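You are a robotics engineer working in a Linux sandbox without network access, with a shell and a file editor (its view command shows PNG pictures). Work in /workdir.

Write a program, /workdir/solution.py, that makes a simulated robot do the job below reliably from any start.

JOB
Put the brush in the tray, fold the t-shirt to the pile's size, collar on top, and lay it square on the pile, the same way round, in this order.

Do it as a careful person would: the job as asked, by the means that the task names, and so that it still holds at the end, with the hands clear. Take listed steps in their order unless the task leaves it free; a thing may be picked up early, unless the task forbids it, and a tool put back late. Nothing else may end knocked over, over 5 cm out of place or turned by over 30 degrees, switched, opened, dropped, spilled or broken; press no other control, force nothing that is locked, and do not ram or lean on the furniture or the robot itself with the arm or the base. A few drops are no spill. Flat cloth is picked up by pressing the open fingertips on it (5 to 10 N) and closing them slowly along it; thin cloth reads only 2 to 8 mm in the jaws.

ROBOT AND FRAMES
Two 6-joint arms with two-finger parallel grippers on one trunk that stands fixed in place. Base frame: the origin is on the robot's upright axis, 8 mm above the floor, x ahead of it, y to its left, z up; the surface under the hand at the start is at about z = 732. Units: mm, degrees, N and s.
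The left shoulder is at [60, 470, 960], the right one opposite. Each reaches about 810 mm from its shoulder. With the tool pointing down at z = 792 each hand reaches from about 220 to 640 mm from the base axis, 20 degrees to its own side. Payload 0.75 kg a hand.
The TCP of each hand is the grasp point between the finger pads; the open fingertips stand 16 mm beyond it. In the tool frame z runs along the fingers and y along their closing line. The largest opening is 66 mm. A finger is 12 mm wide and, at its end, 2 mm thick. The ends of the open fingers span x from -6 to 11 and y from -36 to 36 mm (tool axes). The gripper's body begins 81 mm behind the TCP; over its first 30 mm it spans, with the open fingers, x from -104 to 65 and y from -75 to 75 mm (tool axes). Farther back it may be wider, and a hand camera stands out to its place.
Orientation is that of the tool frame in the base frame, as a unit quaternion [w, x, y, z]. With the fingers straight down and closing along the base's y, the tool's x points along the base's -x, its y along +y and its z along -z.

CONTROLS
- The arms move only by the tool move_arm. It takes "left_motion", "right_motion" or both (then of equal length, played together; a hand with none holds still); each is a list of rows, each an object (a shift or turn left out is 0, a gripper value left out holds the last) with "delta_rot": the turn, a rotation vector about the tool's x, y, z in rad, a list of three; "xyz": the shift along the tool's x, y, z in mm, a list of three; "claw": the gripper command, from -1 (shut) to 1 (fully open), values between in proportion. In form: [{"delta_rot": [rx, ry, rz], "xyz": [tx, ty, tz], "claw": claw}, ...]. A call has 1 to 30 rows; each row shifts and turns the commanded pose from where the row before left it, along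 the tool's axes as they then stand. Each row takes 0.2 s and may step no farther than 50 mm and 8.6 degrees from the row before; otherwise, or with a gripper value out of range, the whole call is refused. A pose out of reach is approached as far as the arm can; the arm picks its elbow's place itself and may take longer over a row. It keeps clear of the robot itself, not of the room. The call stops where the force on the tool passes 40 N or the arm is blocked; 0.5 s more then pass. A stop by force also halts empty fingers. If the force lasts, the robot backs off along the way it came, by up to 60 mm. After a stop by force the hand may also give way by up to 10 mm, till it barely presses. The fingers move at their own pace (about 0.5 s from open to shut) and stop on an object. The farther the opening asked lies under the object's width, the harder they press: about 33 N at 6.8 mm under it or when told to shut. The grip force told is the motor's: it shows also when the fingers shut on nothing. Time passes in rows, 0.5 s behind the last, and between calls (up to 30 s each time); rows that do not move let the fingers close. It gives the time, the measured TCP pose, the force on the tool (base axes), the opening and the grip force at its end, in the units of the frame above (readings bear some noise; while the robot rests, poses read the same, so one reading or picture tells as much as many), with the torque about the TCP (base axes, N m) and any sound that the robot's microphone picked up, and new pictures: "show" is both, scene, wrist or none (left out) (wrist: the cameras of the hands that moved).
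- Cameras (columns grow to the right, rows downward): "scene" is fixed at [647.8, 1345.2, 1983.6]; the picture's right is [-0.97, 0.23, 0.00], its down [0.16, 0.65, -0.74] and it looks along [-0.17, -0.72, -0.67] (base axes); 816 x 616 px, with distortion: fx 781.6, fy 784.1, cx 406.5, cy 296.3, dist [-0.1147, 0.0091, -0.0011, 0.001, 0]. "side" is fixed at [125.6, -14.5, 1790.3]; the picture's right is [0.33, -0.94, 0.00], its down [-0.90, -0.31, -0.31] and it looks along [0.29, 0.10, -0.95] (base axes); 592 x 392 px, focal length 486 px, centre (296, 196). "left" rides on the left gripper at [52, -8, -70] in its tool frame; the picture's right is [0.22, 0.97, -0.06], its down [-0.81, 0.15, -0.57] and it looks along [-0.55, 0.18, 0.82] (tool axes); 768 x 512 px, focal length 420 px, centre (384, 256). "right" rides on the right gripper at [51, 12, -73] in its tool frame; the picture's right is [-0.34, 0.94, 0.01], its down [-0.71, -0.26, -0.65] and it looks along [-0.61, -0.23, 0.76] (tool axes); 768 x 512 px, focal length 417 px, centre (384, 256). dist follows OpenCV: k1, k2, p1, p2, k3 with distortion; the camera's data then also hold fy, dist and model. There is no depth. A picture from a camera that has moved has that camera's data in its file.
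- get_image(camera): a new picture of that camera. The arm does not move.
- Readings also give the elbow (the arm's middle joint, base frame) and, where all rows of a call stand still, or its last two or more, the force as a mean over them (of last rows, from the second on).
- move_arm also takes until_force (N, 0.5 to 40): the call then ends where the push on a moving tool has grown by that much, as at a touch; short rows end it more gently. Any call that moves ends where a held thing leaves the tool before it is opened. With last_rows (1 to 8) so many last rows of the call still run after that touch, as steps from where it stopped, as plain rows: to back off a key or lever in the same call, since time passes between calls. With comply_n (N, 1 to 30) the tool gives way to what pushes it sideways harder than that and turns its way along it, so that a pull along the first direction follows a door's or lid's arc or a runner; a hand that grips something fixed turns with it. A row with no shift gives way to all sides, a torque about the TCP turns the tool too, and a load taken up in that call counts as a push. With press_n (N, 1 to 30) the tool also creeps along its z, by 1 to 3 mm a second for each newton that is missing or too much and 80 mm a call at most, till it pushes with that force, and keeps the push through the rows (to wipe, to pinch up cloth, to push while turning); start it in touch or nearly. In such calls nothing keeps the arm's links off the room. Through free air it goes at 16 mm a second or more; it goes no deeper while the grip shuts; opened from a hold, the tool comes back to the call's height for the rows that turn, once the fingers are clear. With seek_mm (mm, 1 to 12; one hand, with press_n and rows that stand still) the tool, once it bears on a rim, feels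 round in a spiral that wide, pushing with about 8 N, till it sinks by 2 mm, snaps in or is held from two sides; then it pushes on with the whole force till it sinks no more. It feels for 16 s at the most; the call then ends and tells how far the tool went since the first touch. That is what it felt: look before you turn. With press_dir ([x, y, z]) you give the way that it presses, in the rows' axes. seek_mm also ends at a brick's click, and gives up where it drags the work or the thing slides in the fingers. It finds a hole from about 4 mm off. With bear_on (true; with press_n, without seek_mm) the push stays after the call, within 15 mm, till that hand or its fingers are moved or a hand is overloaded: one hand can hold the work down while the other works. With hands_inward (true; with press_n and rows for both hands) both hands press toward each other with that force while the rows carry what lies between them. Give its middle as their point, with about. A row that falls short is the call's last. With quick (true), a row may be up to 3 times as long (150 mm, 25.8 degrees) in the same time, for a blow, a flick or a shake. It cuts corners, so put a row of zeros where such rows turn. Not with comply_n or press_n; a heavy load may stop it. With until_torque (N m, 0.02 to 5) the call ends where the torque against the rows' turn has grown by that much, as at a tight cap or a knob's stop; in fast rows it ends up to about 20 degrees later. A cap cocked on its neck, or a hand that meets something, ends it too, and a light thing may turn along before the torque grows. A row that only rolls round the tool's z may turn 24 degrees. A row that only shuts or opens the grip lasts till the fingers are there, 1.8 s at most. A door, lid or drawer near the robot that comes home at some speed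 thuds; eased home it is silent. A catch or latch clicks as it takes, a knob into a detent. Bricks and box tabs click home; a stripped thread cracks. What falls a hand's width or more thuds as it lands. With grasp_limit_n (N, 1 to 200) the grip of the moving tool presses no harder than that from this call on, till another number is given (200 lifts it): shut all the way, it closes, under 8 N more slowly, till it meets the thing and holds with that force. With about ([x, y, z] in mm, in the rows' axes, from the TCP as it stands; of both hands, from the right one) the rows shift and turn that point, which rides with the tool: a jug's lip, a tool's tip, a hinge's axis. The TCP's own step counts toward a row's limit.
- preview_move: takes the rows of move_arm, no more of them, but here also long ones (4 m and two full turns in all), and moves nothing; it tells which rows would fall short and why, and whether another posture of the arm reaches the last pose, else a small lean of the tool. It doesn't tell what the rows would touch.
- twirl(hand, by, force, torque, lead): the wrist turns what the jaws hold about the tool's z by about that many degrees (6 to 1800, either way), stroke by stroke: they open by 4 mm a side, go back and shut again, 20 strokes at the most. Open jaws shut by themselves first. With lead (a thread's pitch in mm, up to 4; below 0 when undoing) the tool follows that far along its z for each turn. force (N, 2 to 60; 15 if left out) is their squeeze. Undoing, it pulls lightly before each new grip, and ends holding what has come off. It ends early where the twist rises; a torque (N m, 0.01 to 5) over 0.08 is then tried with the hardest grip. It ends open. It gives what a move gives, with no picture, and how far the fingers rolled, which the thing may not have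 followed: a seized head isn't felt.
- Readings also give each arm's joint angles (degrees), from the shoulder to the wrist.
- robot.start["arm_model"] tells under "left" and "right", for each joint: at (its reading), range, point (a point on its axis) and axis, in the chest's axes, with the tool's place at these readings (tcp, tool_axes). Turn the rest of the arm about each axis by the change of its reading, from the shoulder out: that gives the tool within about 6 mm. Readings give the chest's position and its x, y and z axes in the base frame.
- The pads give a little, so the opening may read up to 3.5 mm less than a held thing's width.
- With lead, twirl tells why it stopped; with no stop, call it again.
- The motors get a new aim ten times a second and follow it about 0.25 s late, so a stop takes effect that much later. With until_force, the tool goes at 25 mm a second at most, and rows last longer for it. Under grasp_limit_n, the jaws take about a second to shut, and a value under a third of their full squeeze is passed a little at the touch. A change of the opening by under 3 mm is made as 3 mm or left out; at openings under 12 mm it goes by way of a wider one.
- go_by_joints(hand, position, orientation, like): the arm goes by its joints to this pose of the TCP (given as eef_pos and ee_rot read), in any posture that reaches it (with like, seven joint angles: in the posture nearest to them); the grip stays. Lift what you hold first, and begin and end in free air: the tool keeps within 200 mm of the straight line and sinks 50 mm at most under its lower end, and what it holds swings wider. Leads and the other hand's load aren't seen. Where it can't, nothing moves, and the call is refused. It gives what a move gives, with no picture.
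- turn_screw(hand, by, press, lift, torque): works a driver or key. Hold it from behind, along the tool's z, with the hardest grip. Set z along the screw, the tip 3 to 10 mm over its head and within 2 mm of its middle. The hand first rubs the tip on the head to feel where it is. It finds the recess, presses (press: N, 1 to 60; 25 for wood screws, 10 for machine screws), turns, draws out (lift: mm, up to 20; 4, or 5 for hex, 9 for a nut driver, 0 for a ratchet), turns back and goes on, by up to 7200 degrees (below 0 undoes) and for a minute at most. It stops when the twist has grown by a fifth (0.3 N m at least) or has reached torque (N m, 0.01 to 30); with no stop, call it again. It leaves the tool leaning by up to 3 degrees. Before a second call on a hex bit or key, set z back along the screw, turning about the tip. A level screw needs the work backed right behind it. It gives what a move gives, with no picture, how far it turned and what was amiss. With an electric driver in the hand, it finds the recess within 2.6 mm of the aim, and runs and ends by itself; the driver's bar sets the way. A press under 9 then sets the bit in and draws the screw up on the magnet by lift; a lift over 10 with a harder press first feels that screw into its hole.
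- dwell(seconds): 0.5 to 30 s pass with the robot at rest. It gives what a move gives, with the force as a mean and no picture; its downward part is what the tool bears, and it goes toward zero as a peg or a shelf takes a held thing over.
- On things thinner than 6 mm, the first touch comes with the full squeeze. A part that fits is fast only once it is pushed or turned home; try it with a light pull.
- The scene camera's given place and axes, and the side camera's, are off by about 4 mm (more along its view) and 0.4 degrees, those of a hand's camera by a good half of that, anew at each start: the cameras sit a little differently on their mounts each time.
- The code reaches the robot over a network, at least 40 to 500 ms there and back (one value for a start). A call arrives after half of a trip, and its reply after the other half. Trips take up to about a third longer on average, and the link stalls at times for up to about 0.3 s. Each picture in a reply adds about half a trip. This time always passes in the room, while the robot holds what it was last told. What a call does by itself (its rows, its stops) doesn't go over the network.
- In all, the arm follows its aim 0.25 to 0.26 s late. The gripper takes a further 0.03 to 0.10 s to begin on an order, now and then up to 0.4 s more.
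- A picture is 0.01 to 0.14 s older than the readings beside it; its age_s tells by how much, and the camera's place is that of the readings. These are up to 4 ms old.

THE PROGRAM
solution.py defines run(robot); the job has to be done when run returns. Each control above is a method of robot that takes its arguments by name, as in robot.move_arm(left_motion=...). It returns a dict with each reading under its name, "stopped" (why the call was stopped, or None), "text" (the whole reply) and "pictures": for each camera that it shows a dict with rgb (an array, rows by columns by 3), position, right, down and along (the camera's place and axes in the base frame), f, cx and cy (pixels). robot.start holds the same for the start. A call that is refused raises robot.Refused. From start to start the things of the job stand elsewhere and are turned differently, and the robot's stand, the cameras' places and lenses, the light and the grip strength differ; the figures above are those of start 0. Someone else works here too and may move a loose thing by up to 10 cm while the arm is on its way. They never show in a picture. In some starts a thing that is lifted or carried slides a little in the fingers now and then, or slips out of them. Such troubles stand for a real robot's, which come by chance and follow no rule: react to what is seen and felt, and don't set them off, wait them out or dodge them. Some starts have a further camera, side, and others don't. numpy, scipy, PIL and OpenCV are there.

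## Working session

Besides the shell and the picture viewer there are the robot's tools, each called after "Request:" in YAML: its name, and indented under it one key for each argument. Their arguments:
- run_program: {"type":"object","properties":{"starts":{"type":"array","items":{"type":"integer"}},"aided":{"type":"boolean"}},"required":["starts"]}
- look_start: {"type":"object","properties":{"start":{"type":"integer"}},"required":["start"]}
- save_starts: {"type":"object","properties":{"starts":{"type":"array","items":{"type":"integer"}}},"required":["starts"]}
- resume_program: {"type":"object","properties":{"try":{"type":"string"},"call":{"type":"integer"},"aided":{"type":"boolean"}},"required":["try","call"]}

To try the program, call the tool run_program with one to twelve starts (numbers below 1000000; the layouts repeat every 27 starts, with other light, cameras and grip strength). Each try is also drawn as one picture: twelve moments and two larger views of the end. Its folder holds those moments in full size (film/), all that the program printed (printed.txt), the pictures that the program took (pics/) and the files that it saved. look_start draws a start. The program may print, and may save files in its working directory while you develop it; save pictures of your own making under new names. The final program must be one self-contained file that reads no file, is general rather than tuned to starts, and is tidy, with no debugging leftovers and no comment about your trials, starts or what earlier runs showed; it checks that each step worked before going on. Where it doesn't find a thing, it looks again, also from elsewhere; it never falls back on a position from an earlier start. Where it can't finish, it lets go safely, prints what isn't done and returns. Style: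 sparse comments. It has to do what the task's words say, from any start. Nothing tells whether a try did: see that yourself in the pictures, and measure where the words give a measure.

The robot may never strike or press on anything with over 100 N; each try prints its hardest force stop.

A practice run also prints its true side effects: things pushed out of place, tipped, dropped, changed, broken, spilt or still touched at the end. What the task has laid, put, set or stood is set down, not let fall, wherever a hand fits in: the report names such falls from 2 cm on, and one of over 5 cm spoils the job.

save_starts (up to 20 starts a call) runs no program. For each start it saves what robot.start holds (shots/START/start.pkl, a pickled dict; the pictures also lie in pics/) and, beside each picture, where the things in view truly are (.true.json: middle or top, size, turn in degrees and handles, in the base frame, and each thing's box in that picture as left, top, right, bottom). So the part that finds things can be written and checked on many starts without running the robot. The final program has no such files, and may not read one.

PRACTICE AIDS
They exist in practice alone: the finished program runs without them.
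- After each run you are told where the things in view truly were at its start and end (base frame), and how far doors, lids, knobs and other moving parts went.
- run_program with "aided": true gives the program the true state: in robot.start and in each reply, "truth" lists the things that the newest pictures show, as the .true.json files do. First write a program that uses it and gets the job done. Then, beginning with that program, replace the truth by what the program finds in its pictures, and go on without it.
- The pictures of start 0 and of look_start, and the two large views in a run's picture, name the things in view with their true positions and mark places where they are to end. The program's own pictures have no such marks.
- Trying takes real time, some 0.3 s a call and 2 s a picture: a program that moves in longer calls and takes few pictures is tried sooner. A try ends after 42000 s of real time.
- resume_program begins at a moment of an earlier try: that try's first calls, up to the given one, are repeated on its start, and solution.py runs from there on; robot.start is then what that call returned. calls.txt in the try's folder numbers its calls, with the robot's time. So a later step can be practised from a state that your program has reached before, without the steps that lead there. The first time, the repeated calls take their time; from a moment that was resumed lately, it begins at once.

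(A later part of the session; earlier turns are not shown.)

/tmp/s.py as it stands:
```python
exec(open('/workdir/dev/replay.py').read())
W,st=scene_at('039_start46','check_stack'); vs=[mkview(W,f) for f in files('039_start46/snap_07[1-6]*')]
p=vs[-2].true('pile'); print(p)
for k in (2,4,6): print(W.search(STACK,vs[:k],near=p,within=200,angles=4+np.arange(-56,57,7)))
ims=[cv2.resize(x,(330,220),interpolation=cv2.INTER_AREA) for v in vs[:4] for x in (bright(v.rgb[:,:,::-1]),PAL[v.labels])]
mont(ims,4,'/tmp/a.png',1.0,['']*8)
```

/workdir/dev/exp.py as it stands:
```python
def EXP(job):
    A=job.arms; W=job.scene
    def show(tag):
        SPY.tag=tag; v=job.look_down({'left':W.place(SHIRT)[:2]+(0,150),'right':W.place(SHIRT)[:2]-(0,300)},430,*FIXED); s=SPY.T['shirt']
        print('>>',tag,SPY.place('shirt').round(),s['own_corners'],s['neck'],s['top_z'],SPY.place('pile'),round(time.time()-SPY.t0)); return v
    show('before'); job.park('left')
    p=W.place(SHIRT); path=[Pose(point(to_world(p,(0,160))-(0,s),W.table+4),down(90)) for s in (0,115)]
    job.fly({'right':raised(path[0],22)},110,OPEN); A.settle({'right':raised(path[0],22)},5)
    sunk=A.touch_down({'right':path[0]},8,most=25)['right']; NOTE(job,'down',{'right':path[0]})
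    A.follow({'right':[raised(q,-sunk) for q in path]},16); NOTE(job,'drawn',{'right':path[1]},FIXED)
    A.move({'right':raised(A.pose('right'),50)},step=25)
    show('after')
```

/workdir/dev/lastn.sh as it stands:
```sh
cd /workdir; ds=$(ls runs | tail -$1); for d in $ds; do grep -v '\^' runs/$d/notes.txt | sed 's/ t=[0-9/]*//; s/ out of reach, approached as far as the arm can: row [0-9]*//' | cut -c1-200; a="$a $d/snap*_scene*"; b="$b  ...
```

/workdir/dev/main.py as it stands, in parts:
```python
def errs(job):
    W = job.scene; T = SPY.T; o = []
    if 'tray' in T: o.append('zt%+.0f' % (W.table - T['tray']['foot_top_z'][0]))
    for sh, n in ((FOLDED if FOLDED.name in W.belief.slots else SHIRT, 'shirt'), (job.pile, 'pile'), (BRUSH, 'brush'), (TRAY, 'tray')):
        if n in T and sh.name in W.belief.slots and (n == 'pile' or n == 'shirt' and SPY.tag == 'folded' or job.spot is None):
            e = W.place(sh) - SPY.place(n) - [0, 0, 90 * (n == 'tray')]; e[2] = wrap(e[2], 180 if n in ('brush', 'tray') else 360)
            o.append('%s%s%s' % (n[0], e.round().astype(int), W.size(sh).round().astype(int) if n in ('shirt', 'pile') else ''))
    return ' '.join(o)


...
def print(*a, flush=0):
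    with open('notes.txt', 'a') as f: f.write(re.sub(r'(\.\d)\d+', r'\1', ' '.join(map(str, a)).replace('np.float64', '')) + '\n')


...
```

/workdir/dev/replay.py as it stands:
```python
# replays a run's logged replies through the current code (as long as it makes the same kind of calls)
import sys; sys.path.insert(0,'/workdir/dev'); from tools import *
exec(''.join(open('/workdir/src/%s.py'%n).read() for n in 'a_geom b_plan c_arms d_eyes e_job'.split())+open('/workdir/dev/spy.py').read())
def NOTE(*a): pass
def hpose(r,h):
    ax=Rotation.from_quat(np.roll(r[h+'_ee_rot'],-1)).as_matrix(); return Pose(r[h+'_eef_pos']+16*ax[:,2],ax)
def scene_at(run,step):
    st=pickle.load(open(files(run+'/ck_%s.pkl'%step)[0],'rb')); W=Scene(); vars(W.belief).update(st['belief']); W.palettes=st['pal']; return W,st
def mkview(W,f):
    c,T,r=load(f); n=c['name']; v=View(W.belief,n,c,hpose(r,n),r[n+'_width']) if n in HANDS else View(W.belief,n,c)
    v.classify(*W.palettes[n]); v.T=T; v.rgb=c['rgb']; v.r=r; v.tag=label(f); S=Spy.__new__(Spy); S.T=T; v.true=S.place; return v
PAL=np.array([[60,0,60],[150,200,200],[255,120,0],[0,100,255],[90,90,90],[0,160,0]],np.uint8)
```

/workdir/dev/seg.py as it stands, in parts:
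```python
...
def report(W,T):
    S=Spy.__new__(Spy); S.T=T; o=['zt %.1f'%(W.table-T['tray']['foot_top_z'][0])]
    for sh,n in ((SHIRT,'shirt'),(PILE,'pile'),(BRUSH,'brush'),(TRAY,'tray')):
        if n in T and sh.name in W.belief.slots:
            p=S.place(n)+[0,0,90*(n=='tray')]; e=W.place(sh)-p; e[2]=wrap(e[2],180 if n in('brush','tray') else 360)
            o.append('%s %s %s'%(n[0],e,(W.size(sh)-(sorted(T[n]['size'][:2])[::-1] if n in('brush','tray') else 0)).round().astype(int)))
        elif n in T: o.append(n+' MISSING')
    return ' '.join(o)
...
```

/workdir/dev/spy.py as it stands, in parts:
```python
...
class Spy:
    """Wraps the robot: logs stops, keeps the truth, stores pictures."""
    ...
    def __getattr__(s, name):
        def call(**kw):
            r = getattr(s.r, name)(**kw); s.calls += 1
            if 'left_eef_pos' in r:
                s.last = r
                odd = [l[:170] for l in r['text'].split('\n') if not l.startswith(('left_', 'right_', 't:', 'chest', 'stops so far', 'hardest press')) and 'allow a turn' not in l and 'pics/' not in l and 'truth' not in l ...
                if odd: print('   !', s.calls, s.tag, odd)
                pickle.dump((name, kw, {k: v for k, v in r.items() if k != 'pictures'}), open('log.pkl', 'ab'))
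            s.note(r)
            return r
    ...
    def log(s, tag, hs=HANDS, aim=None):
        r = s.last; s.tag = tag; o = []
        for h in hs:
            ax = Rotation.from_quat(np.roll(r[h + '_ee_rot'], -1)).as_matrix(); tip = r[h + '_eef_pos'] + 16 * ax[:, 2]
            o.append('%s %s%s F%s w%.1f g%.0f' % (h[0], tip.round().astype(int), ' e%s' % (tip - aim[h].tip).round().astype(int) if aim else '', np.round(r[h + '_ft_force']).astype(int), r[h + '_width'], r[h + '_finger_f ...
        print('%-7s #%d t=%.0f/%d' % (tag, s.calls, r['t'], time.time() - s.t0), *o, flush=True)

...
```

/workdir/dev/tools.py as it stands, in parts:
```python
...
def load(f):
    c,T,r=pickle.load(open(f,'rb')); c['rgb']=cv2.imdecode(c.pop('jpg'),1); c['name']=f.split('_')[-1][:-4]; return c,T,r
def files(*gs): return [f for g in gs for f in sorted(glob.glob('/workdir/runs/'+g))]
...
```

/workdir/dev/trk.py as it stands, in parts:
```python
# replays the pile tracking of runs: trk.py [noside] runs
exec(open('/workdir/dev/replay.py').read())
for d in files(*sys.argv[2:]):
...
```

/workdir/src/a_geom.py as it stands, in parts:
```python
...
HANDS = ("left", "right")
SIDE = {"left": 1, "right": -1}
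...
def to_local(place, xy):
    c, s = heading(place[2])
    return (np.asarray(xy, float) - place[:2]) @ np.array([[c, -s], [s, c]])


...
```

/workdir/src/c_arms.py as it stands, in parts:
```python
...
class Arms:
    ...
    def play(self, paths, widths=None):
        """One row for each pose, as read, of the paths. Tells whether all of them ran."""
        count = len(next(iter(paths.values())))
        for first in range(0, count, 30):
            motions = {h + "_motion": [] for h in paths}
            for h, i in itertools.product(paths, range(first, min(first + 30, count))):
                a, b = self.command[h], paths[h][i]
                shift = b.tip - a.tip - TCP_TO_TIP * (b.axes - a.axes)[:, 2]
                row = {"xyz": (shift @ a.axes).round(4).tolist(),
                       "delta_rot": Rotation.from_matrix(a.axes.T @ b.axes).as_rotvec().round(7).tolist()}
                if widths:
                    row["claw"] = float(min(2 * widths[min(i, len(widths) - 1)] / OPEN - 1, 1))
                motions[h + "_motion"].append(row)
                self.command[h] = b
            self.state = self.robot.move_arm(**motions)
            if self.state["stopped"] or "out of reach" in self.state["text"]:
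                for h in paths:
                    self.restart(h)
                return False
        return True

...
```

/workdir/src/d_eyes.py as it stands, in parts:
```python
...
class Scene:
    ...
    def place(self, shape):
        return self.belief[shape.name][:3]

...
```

View /tmp/a.png

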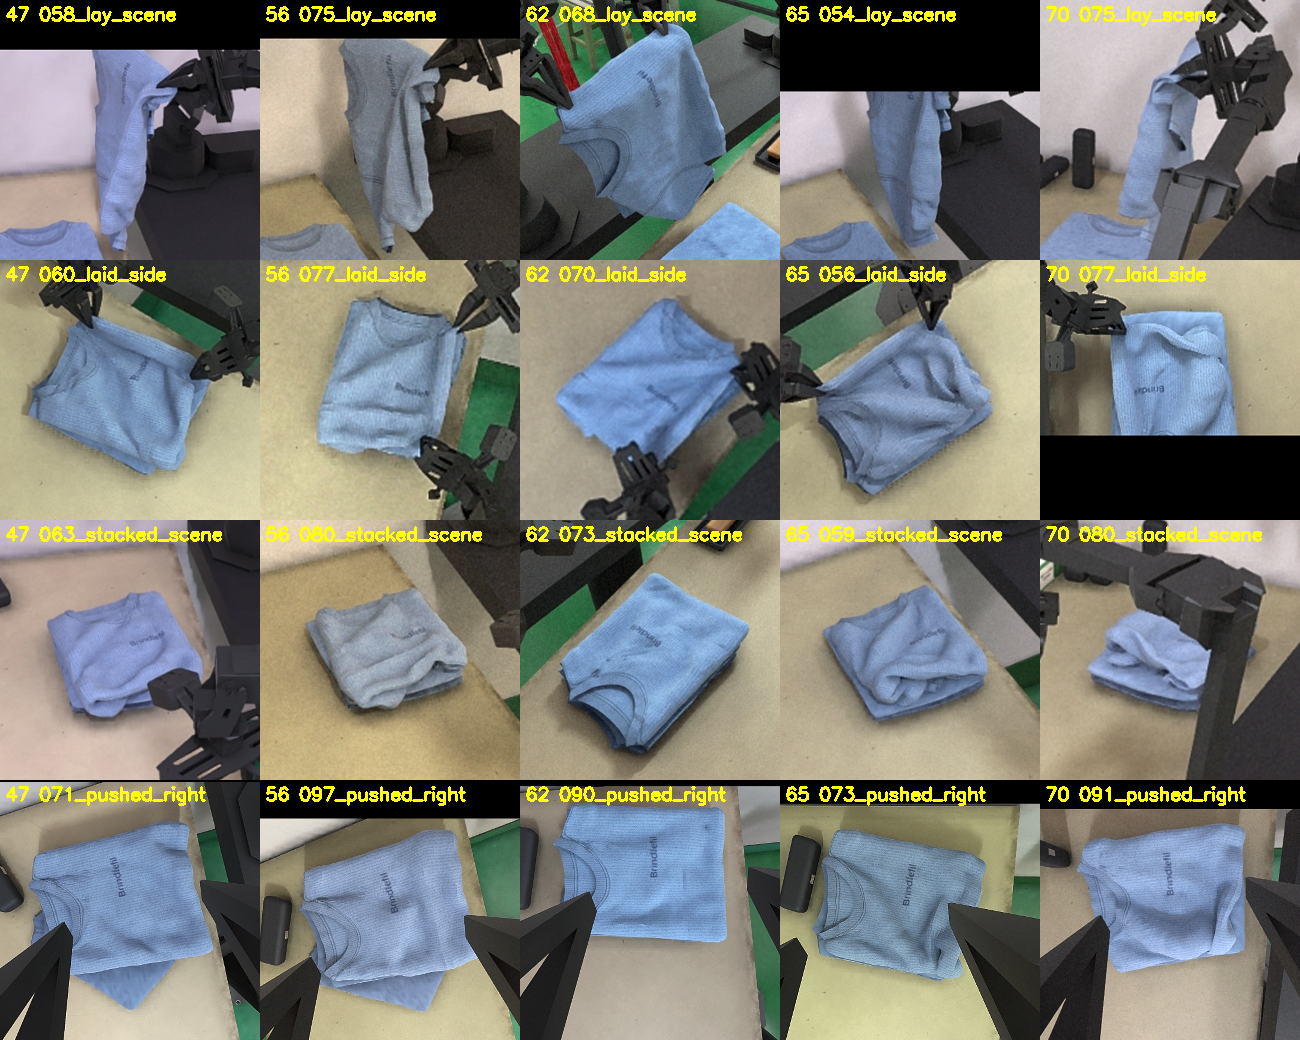

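```bash
cd /workdir && for d in runs/046* runs/039*; do echo ${d##*_} $(grep '^lay ' $d/notes.txt | tail -1 | cut -c9-); done; cat > dev/laypath.py <<'EOF'
# commanded path of the first lay on the pile, in the pile's frame (along, across, height), with roll/pitch/skew
exec(open('/workdir/dev/replay.py').read())
def ang(ax,h):
    z=ax[:,2]; y=ax[:,1]*np.sign(ax[0,1]+ax[2,1])
    return 'r%d p%d k%d'%tuple(np.degrees([np.arcsin(y[2]),np.arcsin(-SIDE[h]*z[1]),np.arcsin(y[1])]))
for d in files(*sys.argv[1:]):
    run=d.split('/')[-1]; L=log(run); ds=[i for i,l in enumerate(L) if l[0]=='dwell' and 2<l[2]['left_width']<20 and 2<l[2]['right_width']<20 and l[2]['left_eef_pos'][1]<0]
    if not ds: continue
    i=ds[0]; c,T,r=load(files(run+'/snap*laid_scene*')[-1]); S=Spy.__new__(Spy); S.T=T; P=S.place('pile'); zt=T['pile']['foot_top_z'][1]
    g=lambda q:[*to_local(P,q[:2]).round().astype(int).tolist(),int(q[2]-zt)]
    print(run,[round(L[k][2]['t']-L[i][2]['t'],1) for k in range(i-4,i+3)],[len(L[k][1].get('left_motion',[])) for k in range(i-4,i+3)])
    for h in HANDS:
        p=hpose(L[i][2],h); tcp=p.tip-16*p.axes[:,2]; ax=p.axes; o=['%s %s %s'%(g(p.tip),ang(ax,h),'in' if SIDE[h]*ax[1,0]<0 else 'out')]
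        for k,row in enumerate(L[i+1][1][h+'_motion']):
            tcp=tcp+ax@row['xyz']; ax=ax@Rotation.from_rotvec(row['delta_rot']).as_matrix()
            if k in(7,14,20): o.append('%s %s'%(g(tcp+16*ax[:,2]),ang(ax,h)))
        print('  ',h[0],' | '.join(o).replace(', ',','))
EOF
python3 dev/laypath.py '046*' '044*' '039_start51'
```

```text
start15
start47 #156 t=272/1601 l e[0 -2 -5] F[2 14 -9] w7.3 g15 r e[-5 2 -5] F[1 7 5] w6.3 g15
start56 #178 t=224/1332 l e[-3 0 -4] F[1 4 -3] w6.8 g15 r e[-7 1 -6] F[2 5 6] w6.1 g11
start62 #154 t=223/1152 l e[-5 1 -5] F[1 12 -5] w8.4 g4 r e[-6 2 -5] F[0 4 4] w4.8 g33
start65 #148 t=225/1345 l e[-2 -3 -5] F[0 17 -10] w7.3 g13 r e[-4 -1 -6] F[3 4 6] w5.1 g33
start70 #174 t=237/1228 l e[-4 -1 -4] F[2 16 -7] w7.0 g18 r e[-2 -4 -6] F[3 3 5] w5.2 g33
start33 #141 t=178/792 l e[-4 0 -5] F[-1 14 -8] w6.5 g18 r e[-2 -1 -7] F[2 4 6] w7.2 g15
start36 #140 t=189/864 l e[-3 3 -3] F[0 8 -5] w7.5 g16 r e[-4 1 -6] F[2 5 5] w6.2 g21
start46 #162 t=245/935 l e[-5 0 -5] F[0 13 -7] w7.2 g10 r e[-5 5 -7] F[1 4 6] w6.1 g16
start51 #135 t=183/850 l e[-3 -1 -1] F[0 1 2] w6.8 g12 r e[-3 2 -7] F[1 5 5] w6.3 g17
046_start47 [-10.0, -8.4, -2.6, -1.5, 0.0, 7.3, 8.6] [5, 3, 24, 1, 0, 29, 1]
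   l [-122,-174,417] r68 p27 k3 out | [-123,-33,335] r55 p28 k6 | [-125,66,229] r49 p30 k6 | [-125,19,136] r43 p34 k4
   r [105,-149,411] r31 p24 k13 out | [94,-9,326] r40 p26 k13 | [84,82,222] r40 p26 k13 | [80,17,136] r41 p25 k10
046_start56 [-8.9, -7.4, -2.0, -1.2, 0.0, 7.4, 8.9] [5, 3, 24, 1, 0, 30, 4]
   l [-117,-189,433] r64 p28 k4 out | [-117,-48,350] r54 p29 k4 | [-117,48,243] r54 p31 k2 | [-116,10,147] r48 p35 k0
   r [97,-152,416] r41 p40 k8 out | [93,-9,338] r42 p39 k7 | [91,85,237] r41 p38 k5 | [92,34,147] r35 p35 k3
046_start62 [-9.3, -7.8, -2.1, -1.2, 0.0, 7.0, 8.0] [5, 3, 24, 1, 0, 30, 1]
   l [-121,-184,427] r77 p18 k-6 in | [-120,-44,346] r65 p19 k-4 | [-120,53,242] r59 p21 k-4 | [-119,19,147] r44 p25 k-6
   r [99,-147,418] r41 p15 k6 out | [98,-8,338] r41 p6 k7 | [96,83,235] r41 p5 k6 | [95,33,147] r41 p3 k3
046_start65 [-9.0, -7.7, -2.3, -1.2, 0.0, 7.3, 8.5] [5, 3, 23, 1, 0, 30, 2]
   l [-120,-179,423] r69 p19 k3 out | [-122,-35,341] r66 p19 k4 | [-124,65,235] r60 p21 k4 | [-124,17,139] r43 p25 k2
   r [103,-147,411] r39 p36 k6 out | [96,-5,328] r39 p36 k6 | [90,87,224] r39 p35 k5 | [91,23,138] r32 p33 k2
046_start70 [-8.8, -7.3, -2.1, -1.2, 0.0, 7.2, 8.7] [5, 3, 22, 1, 0, 30, 4]
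   l [-117,-173,409] r66 p19 k2 out | [-126,-30,330] r62 p18 k5 | [-134,70,226] r56 p20 k6 | [-135,23,133] r39 p24 k6
   r [110,-143,410] r39 p33 k20 out | [104,-4,326] r39 p33 k21 | [98,86,221] r39 p33 k21 | [97,22,134] r33 p31 k18
044_start36 [-9.9, -8.7, -3.0, -1.2, 0.0, 6.9, 7.8] [5, 3, 24, 6, 0, 29, 1]
   l [-130,-177,418] r58 p32 k9 out | [-130,-34,338] r59 p32 k9 | [-132,65,231] r59 p32 k9 | [-133,12,139] r42 p32 k8
   r [101,-150,409] r38 p-12 k-3 out | [105,-6,328] r39 p-11 k-4 | [111,89,221] r39 p-12 k-5 | [113,22,132] r39 p-13 k-5
039_start51 [-8.5, -7.2, -2.0, -1.2, 0.0, 6.9, 7.7] [5, 3, 23, 1, 0, 30, 1]
   l [-122,-144,422] r57 p34 k-2 out | [-131,-1,344] r67 p34 k0 | [-136,97,239] r68 p34 k0 | [-133,35,148] r51 p33 k0
   r [101,-144,423] r33 p7 k-6 out | [95,-6,344] r43 p6 k-4 | [88,89,237] r43 p6 k-3 | [87,28,147] r36 p7 k-3
```

```bash
cd /workdir && for s in 47 56 62 65; do echo "-- $s"; sed -n '/== check_stack/,$p' runs/046_start$s/notes.txt | sed 's/ t=[0-9/]*//; s/ #[0-9]*//; s/| shirt.*//; s/ w[0-9.]* g[0-9]*.*//; s/^pushed *r / /; s/^lean *//; s/^tracked zt[-+0-9]*/=>/; s/  */ /g' | cut -c1-70 | tr '\n' ' ' | sed 's/stroke/\nS/g'; echo; done
```

```text
-- 47
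== check_stack  
S [[-146,-81,0,120,106]] to [425 -321 -48] [-43 -33 -84] 4.6  e[-1 1 -6] F[8 14 -5]  e[1 0 2] F[6 11 -6]  e[-2 5 4] F[4 10 -2]  e[0 7 5] F[1 10 3] => p[-21 15 6][290 233] pile [443 -331 -58] low [8 -11] -4  
S [[-108,117,-90,120,86]] to [375 -387 -15] [-14 -11 -98] 4.8  e[-1 1 -8] F[12 11 -5]  e[2 -2 1] F[9 8 -5]  e[2 1 3] F[7 7 -4]  e[1 2 2] F[5 6 -4] => p[-23 -2 6][289 233] pile [408 -390 -14] low [13 42] -40  
S [[-27,117,-90,120,38]] to [381 -429 -4] [-8 -55 -83] 0.0  e[7 19 13] F[7 12 13]  e[8 27 13] F[8 23 27]  ! 201 pushed ['stopped in row 3 (right hand): the force on the tool p => p[-23 -4 6][289 233] pile [407 -415 -11] low [14 42] -40  == return_pile  == leave_off  
-- 56
== check_stack  
S [[-146,-81,0,120,152]] to [475 -328 -38] [2 -31 -95] 2.2  e[-1 0 -7] F[8 15 -5]  e[1 0 1] F[6 11 -4]  e[-2 8 6] F[2 10 -1]  e[1 13 8] F[-1 12 8]  e[4 24 8] F[-6 16 23] => p[-23 10 3][290 229] pile [494 -310 -43] low [3 -11] -5  
S [[-146,-81,0,120,16]] to [484 -310 -35] [43 -36 -83] 0.4  e[1 3 1] F[1 5 -3]  e[-1 0 0] F[3 6 -5]  e[-1 5 1] F[-1 6 0] => p[-23 8 2][290 229] pile [501 -312 -41] low [3 -11] -5  
S [[-146,-81,0,120,26]] to [499 -319 -31] [43 -35 -83] 0.0  e[2 5 1] F[0 4 -2]  e[-1 3 -1] F[1 7 -5]  e[0 4 2] F[0 8 0] => p[-23 6 4][290 229] pile [517 -317 -36] low [2 -10] -5  
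S [[0,117,-90,120,38]] to [474 -343 -32] [32 -38 -87] 7.2  e[-3 6 -9] F[13 11 -4]  e[-2 2 -2] F[12 10 -4]  e[1 -2 0] F[11 9 -6] => p[-23 4 3][289 229] pile [498 -361 -29] low [1 -4] -6  
S [[-108,117,-90,120,68]] to [462 -423 3] [-19 -39 -90] 0.6  e[-4 2 -7] F[11 11 -4]  e[2 -1 -2] F[10 8 -5]  e[1 1 1] F[8 6 -6]  e[0 5 3] F[4 6 -6] => p[-23 -7 3][289 229] pile [479 -429 -4] low [14 55] -28  == return_pile  == leave_off  
-- 62
== check_stack  
S [[-146,-81,0,120,180]] to [494 -366 -29] [2 -44 -90] 1.2  e[-3 -1 -7] F[6 14 -4]  e[4 -1 3] F[5 10 -4]  e[0 9 7] F[0 8 0]  e[3 15 8] F[-4 10 12]  ! 180 pushed ['stopped in row 7 (right hand): the force on the tool p => p[-14 7 4][294 227] pile [497 -332 -42] low [3 -11] -5  
S [[-146,-81,0,120,52]] to [528 -351 -21] [44 -34 -83] 0.3  e[-1 1 -2] F[0 2 2]  e[-3 4 -1] F[0 6 -1]  e[0 1 1] F[-3 6 5] => p[-13 1 2][294 228] pile [545 -343 -23] low [3 -7] -6  
S [[-27,117,-90,120,152]] to [499 -489 -5] [34 -42 -84] 4.2  e[-4 8 -7] F[10 10 1]  e[-5 -4 -6] F[7 6 -2]  e[0 -2 -4] F[6 5 -5]  e[0 0 2] F[6 5 -7] => p[-13 -5 2][294 228] pile [530 -483 9] low [5 -12] -6  
S [[108,117,-90,120,86]] to [506 -572 -26] [54 -29 -79] 2.6  e[-5 8 -6] F[3 4 4]  e[-4 -2 -3] F[-7 -2 3]  e[1 0 -1] F[-10 -1 4]  e[2 1 -1] F[-12 -1 3] => p[-13 4 4][294 228] pile [507 -577 -27] low [4 2] -3  
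S [[-108,117,-90,120,52]] to [483 -623 -1] [-22 -51 -83] 0.0  e[-3 7 -8] F[9 6 -2]  e[-3 -3 -4] F[7 5 -6]  e[1 -1 2] F[6 4 -3]  e[4 4 4] F[4 5 0] => p[-15 -55 27][294 228] pile [507 -577 -27] low [4 2] -3  == return_pile  == leave_off  
-- 65
== check_stack  
S [[-146,-81,0,120,152]] to [484 -342 -40] [1 -31 -95] 2.4  e[-3 0 -8] F[8 13 -6]  e[2 2 4] F[6 11 -2]  e[-1 11 8] F[2 11 3]  e[2 16 9] F[-2 14 12]  e[5 36 9] F[-7 22 28] => p[-16 8 2][286 227] pile [503 -320 -47] low [2 -11] -5  
S [[-146,-81,0,120,26]] to [507 -329 -37] [39 -40 -83] 0.0  e[1 2 0] F[2 6 -4]  e[-1 5 1] F[1 8 -1]  e[0 5 2] F[-1 6 2] => p[-17 4 2][284 226] pile [522 -328 -40] low [1 -9] -5  
S [[108,-117,90,120,26]] to [519 -302 -27] [53 28 -80] 0.5  e[-5 4 -1] F[-6 0 4]  e[-1 -3 -1] F[-8 0 3]  e[0 2 0] F[-7 0 4] => p[-16 -1 2][284 225] pile [538 -292 -25] low [2 -7] -5  
S [[-54,117,-90,120,26]] to [513 -317 -18] [32 -44 -84] 6.0  e[-5 5 -8] F[11 13 -4]  e[0 -1 -3] F[9 10 -5]  e[-1 -1 1] F[9 10 -4] => p[-15 -3 2][283 225] pile [529 -322 -15] low [2 -5] -5  
S [[54,117,-90,120,52]] to [498 -374 -24] [40 -37 -84] 5.0  e[-6 11 -8] F[12 12 -3]  e[-1 -2 -6] F[6 6 -4]  e[2 -1 -2] F[13 9 -5] => p[-15 1 3][283 225] pile [512 -385 -29] low [0 1] -4  
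S [[-108,117,-90,120,38]] to [486 -420 -9] [-19 -39 -90] 0.6  e[-6 6 -7] F[11 11 -5]  e[3 -1 1] F[10 7 -4]  e[4 1 6] F[7 7 0] => p[-15 -3 2][284 225] pile [510 -431 -10] low [2 -2] -4  == return_pile  == leave_off  
```

```bash
cd /workdir && ls && wc -l src/*.py && cat build.sh && cat dev/main.py && cat dev/spy.py
```

```text
build.sh
dev
old
pics
runs
shots
solution.py
src
start0
  179 src/a_geom.py
  182 src/b_plan.py
  187 src/c_arms.py
  339 src/d_eyes.py
  562 src/e_job.py
 1449 total
#!/bin/sh
cd /workdir; S="src/a_geom.py src/b_plan.py src/c_arms.py src/d_eyes.py src/e_job.py"
if [ "$1" = final ]; then cat $S | grep -v 'NOTE(\|self\.score = \|self\.fits = ' > solution.py
else echo "$1" > dev/cfg.py; cat $S dev/spy.py dev/main.py > solution.py; fi
python3 -c "exec(open('solution.py').read())"


def errs(job):
    W = job.scene; T = SPY.T; o = []
    if 'tray' in T: o.append('zt%+.0f' % (W.table - T['tray']['foot_top_z'][0]))
    for sh, n in ((FOLDED if FOLDED.name in W.belief.slots else SHIRT, 'shirt'), (job.pile, 'pile'), (BRUSH, 'brush'), (TRAY, 'tray')):
        if n in T and sh.name in W.belief.slots and (n == 'pile' or n == 'shirt' and SPY.tag == 'folded' or job.spot is None):
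            e = W.place(sh) - SPY.place(n) - [0, 0, 90 * (n == 'tray')]; e[2] = wrap(e[2], 180 if n in ('brush', 'tray') else 360)
            o.append('%s%s%s' % (n[0], e.round().astype(int), W.size(sh).round().astype(int) if n in ('shirt', 'pile') else ''))
    return ' '.join(o)


def stackinfo():
    T = SPY.T; p = SPY.place('pile'); o = 'pile %s' % p.round()
    if 'pile0' in T: q = SPY.place('pile0'); o += ' low %s %d' % (to_local(p, q[:2]).round(), wrap(q[2] - p[2]))
    s = T['shirt']; f = p if norm(p[:2] - s['centre'][:2]) < 100 else SPY.place('shirt')
    if SPY.tag == 'tracked' and f is not p: return o
    return o + ' | shirt %s corners %s neck %s top %d' % (SPY.place('shirt').round(), to_local(f, np.array(s['corners'])[:, :2]).round().astype(int).tolist(), to_local(f, s['neck'][:2]).round(), s['top_z'] - T['tray']['foot_top_z'][0])


def NOTE(job, tag, goals=None, cams=(), *more):
    SPY.tag = tag
    for c in cams: SPY.get_image(camera=c)
    A = getattr(job, 'arms', job); o = ['%s e%s F%s w%.1f g%.0f' % (h[0], (A.pose(h).tip - g.tip).round().astype(int), np.round(A.state[h + '_ft_force']).astype(int), A.width(h), A.state[h + '_finger_force']) for h, g in (goals or {}).items()]
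    if tag in ('folded', 'tracked', 'stacked') and 'pile' in SPY.T: o += [errs(job), stackinfo()]
    print('%-7s #%d t=%.0f/%d' % (tag, SPY.calls, A.state['t'], time.time() - SPY.t0), *[' '.join(str(x).split()).replace('[ ', '[').replace(', ', ',').replace('. ', ' ').replace('.]', ']') for x in (*o, *more)], flush=True)


import re
def print(*a, flush=0):
    with open('notes.txt', 'a') as f: f.write(re.sub(r'(\.\d)\d+', r'\1', ' '.join(map(str, a)).replace('np.float64', '')) + '\n')


STEPS = ["survey", "stow_brush", "fold_shirt", "measure_folded", "fetch_pile", "stack_shirt", "check_stack", "return_pile", "leave_off"]


def run(robot):
    S = Spy(robot); job = Job(S); steps = STEPS
    cfg = eval(open('/workdir/dev/cfg.py').read())
    if robot.start['t'] > 1:
        st = pickle.load(open('/workdir/runs/%s_start%s/ck_%s.pkl' % (cfg['resume'][0], re.search(r'start(\d+)', os.getcwd())[1], cfg['resume'][1]), 'rb')); steps = STEPS[STEPS.index(cfg['resume'][1]) + 1:]
        vars(job.scene.belief).update(st['belief']); job.scene.palettes = st['pal']; job.arms.command = {h: Pose(*p) for h, p in st['cmd'].items()}
        vars(job).update(st['job']); S.calls = st['calls']; S.T = st['T']; S.start = dict(robot.start, pictures={'side': 0})
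    if cfg.get('noside') == 1 or cfg.get('noside') == 'odd' and int(os.getcwd()[-1]) % 2: S.start = dict(S.start, pictures={k: v for k, v in S.start['pictures'].items() if k != 'side'})
    if cfg.get('exp'): exec(open('/workdir/dev/exp.py').read(), globals()); return EXP(job)
    for step in steps:
        if step in cfg.get('skip', ()): continue
        S.tag = step
        try: getattr(job, step)()
        except Trouble as e:
            print('TROUBLE', step, e)
            if step not in ('check_stack', 'return_pile'): return
        job.arms.state = S.dwell(seconds=.5)
        pickle.dump(dict(belief=vars(job.scene.belief), pal=job.scene.palettes, cmd={h: tuple(p) for h, p in job.arms.command.items()}, calls=S.calls, T=S.T,
                         job={k: v for k, v in vars(job).items() if k not in ('robot', 'scene', 'arms', 'pile')}), open('ck_%s.pkl' % step, 'wb'))
        print('== %s #%d t=%.0f/%d' % (step, S.calls, job.arms.state['t'], time.time() - S.t0), errs(job) if step in STEPS[:2] else '', flush=True)
        if step == cfg.get('stop'): return


# ---------------------------------------------------------------- development only
import os, pickle, time
np.set_printoptions(linewidth=200, suppress=True, precision=1)


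class Spy:
    """Wraps the robot: logs stops, keeps the truth, stores pictures."""
    def __init__(s, robot):
        s.r = robot; s.start = robot.start; s.Refused = robot.Refused; s.T = {}; s.t0 = time.time(); s.n = 0; s.calls = 0
        s.last = robot.start; s.tag = 'start'; s.note(robot.start); globals()['SPY'] = s

    def note(s, r):
        for t in r.get('truth', []):
            n = t['name']
            if n == 'tray' and 'top' in t: continue
            if n == 'blue work t-shirt': n = 'shirt'
            if n.startswith('folded'): continue
            s.T[n] = t
        zt = s.T.get('tray', {}).get('foot_top_z', [738])[0]
        for t in r.get('truth', []):
            if t['name'].startswith('folded'): s.T['pile' if t['centre'][2] > zt + 21 else 'pile0'] = t
        for c, p in (r.get('pictures') or {}).items():
            q = dict(p); q['jpg'] = cv2.imencode('.png', q.pop('rgb'), [cv2.IMWRITE_PNG_COMPRESSION, 1])[1]
            pickle.dump((q, dict(s.T), {k: v for k, v in s.last.items() if k not in ('pictures', 'truth', 'arm_model')}), open('snap_%03d_%s_%s.pkl' % (s.n, s.tag, c), 'wb')); s.n += 1

    def __getattr__(s, name):
        def call(**kw):
            r = getattr(s.r, name)(**kw); s.calls += 1
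            if 'left_eef_pos' in r:
                s.last = r
                odd = [l[:170] for l in r['text'].split('\n') if not l.startswith(('left_', 'right_', 't:', 'chest', 'stops so far', 'hardest press')) and 'allow a turn' not in l and 'pics/' not in l and 'truth' not in l]
                if odd: print('   !', s.calls, s.tag, odd)
                pickle.dump((name, kw, {k: v for k, v in r.items() if k != 'pictures'}), open('log.pkl', 'ab'))
            s.note(r)
            return r
        return call

    def log(s, tag, hs=HANDS, aim=None):
        r = s.last; s.tag = tag; o = []
        for h in hs:
            ax = Rotation.from_quat(np.roll(r[h + '_ee_rot'], -1)).as_matrix(); tip = r[h + '_eef_pos'] + 16 * ax[:, 2]
            o.append('%s %s%s F%s w%.1f g%.0f' % (h[0], tip.round().astype(int), ' e%s' % (tip - aim[h].tip).round().astype(int) if aim else '', np.round(r[h + '_ft_force']).astype(int), r[h + '_width'], r[h + '_finger_force']))
        print('%-7s #%d t=%.0f/%d' % (tag, s.calls, r['t'], time.time() - s.t0), *o, flush=True)

    def place(s, n):
        t = s.T[n]
        if n != 'shirt': return np.array([*t['centre'][:2], wrap(t['yaw'] + 90)])
        c = np.array(t['corners'])[:, :2]; m = c.mean(0)
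        es = [c[i] - c[i - 1] + c[i - 3] - c[i - 2] for i in range(4)]
        return np.array([*m, bearing(max(es, key=lambda e: e @ (t['neck'][:2] - m) / norm(e)))])
```

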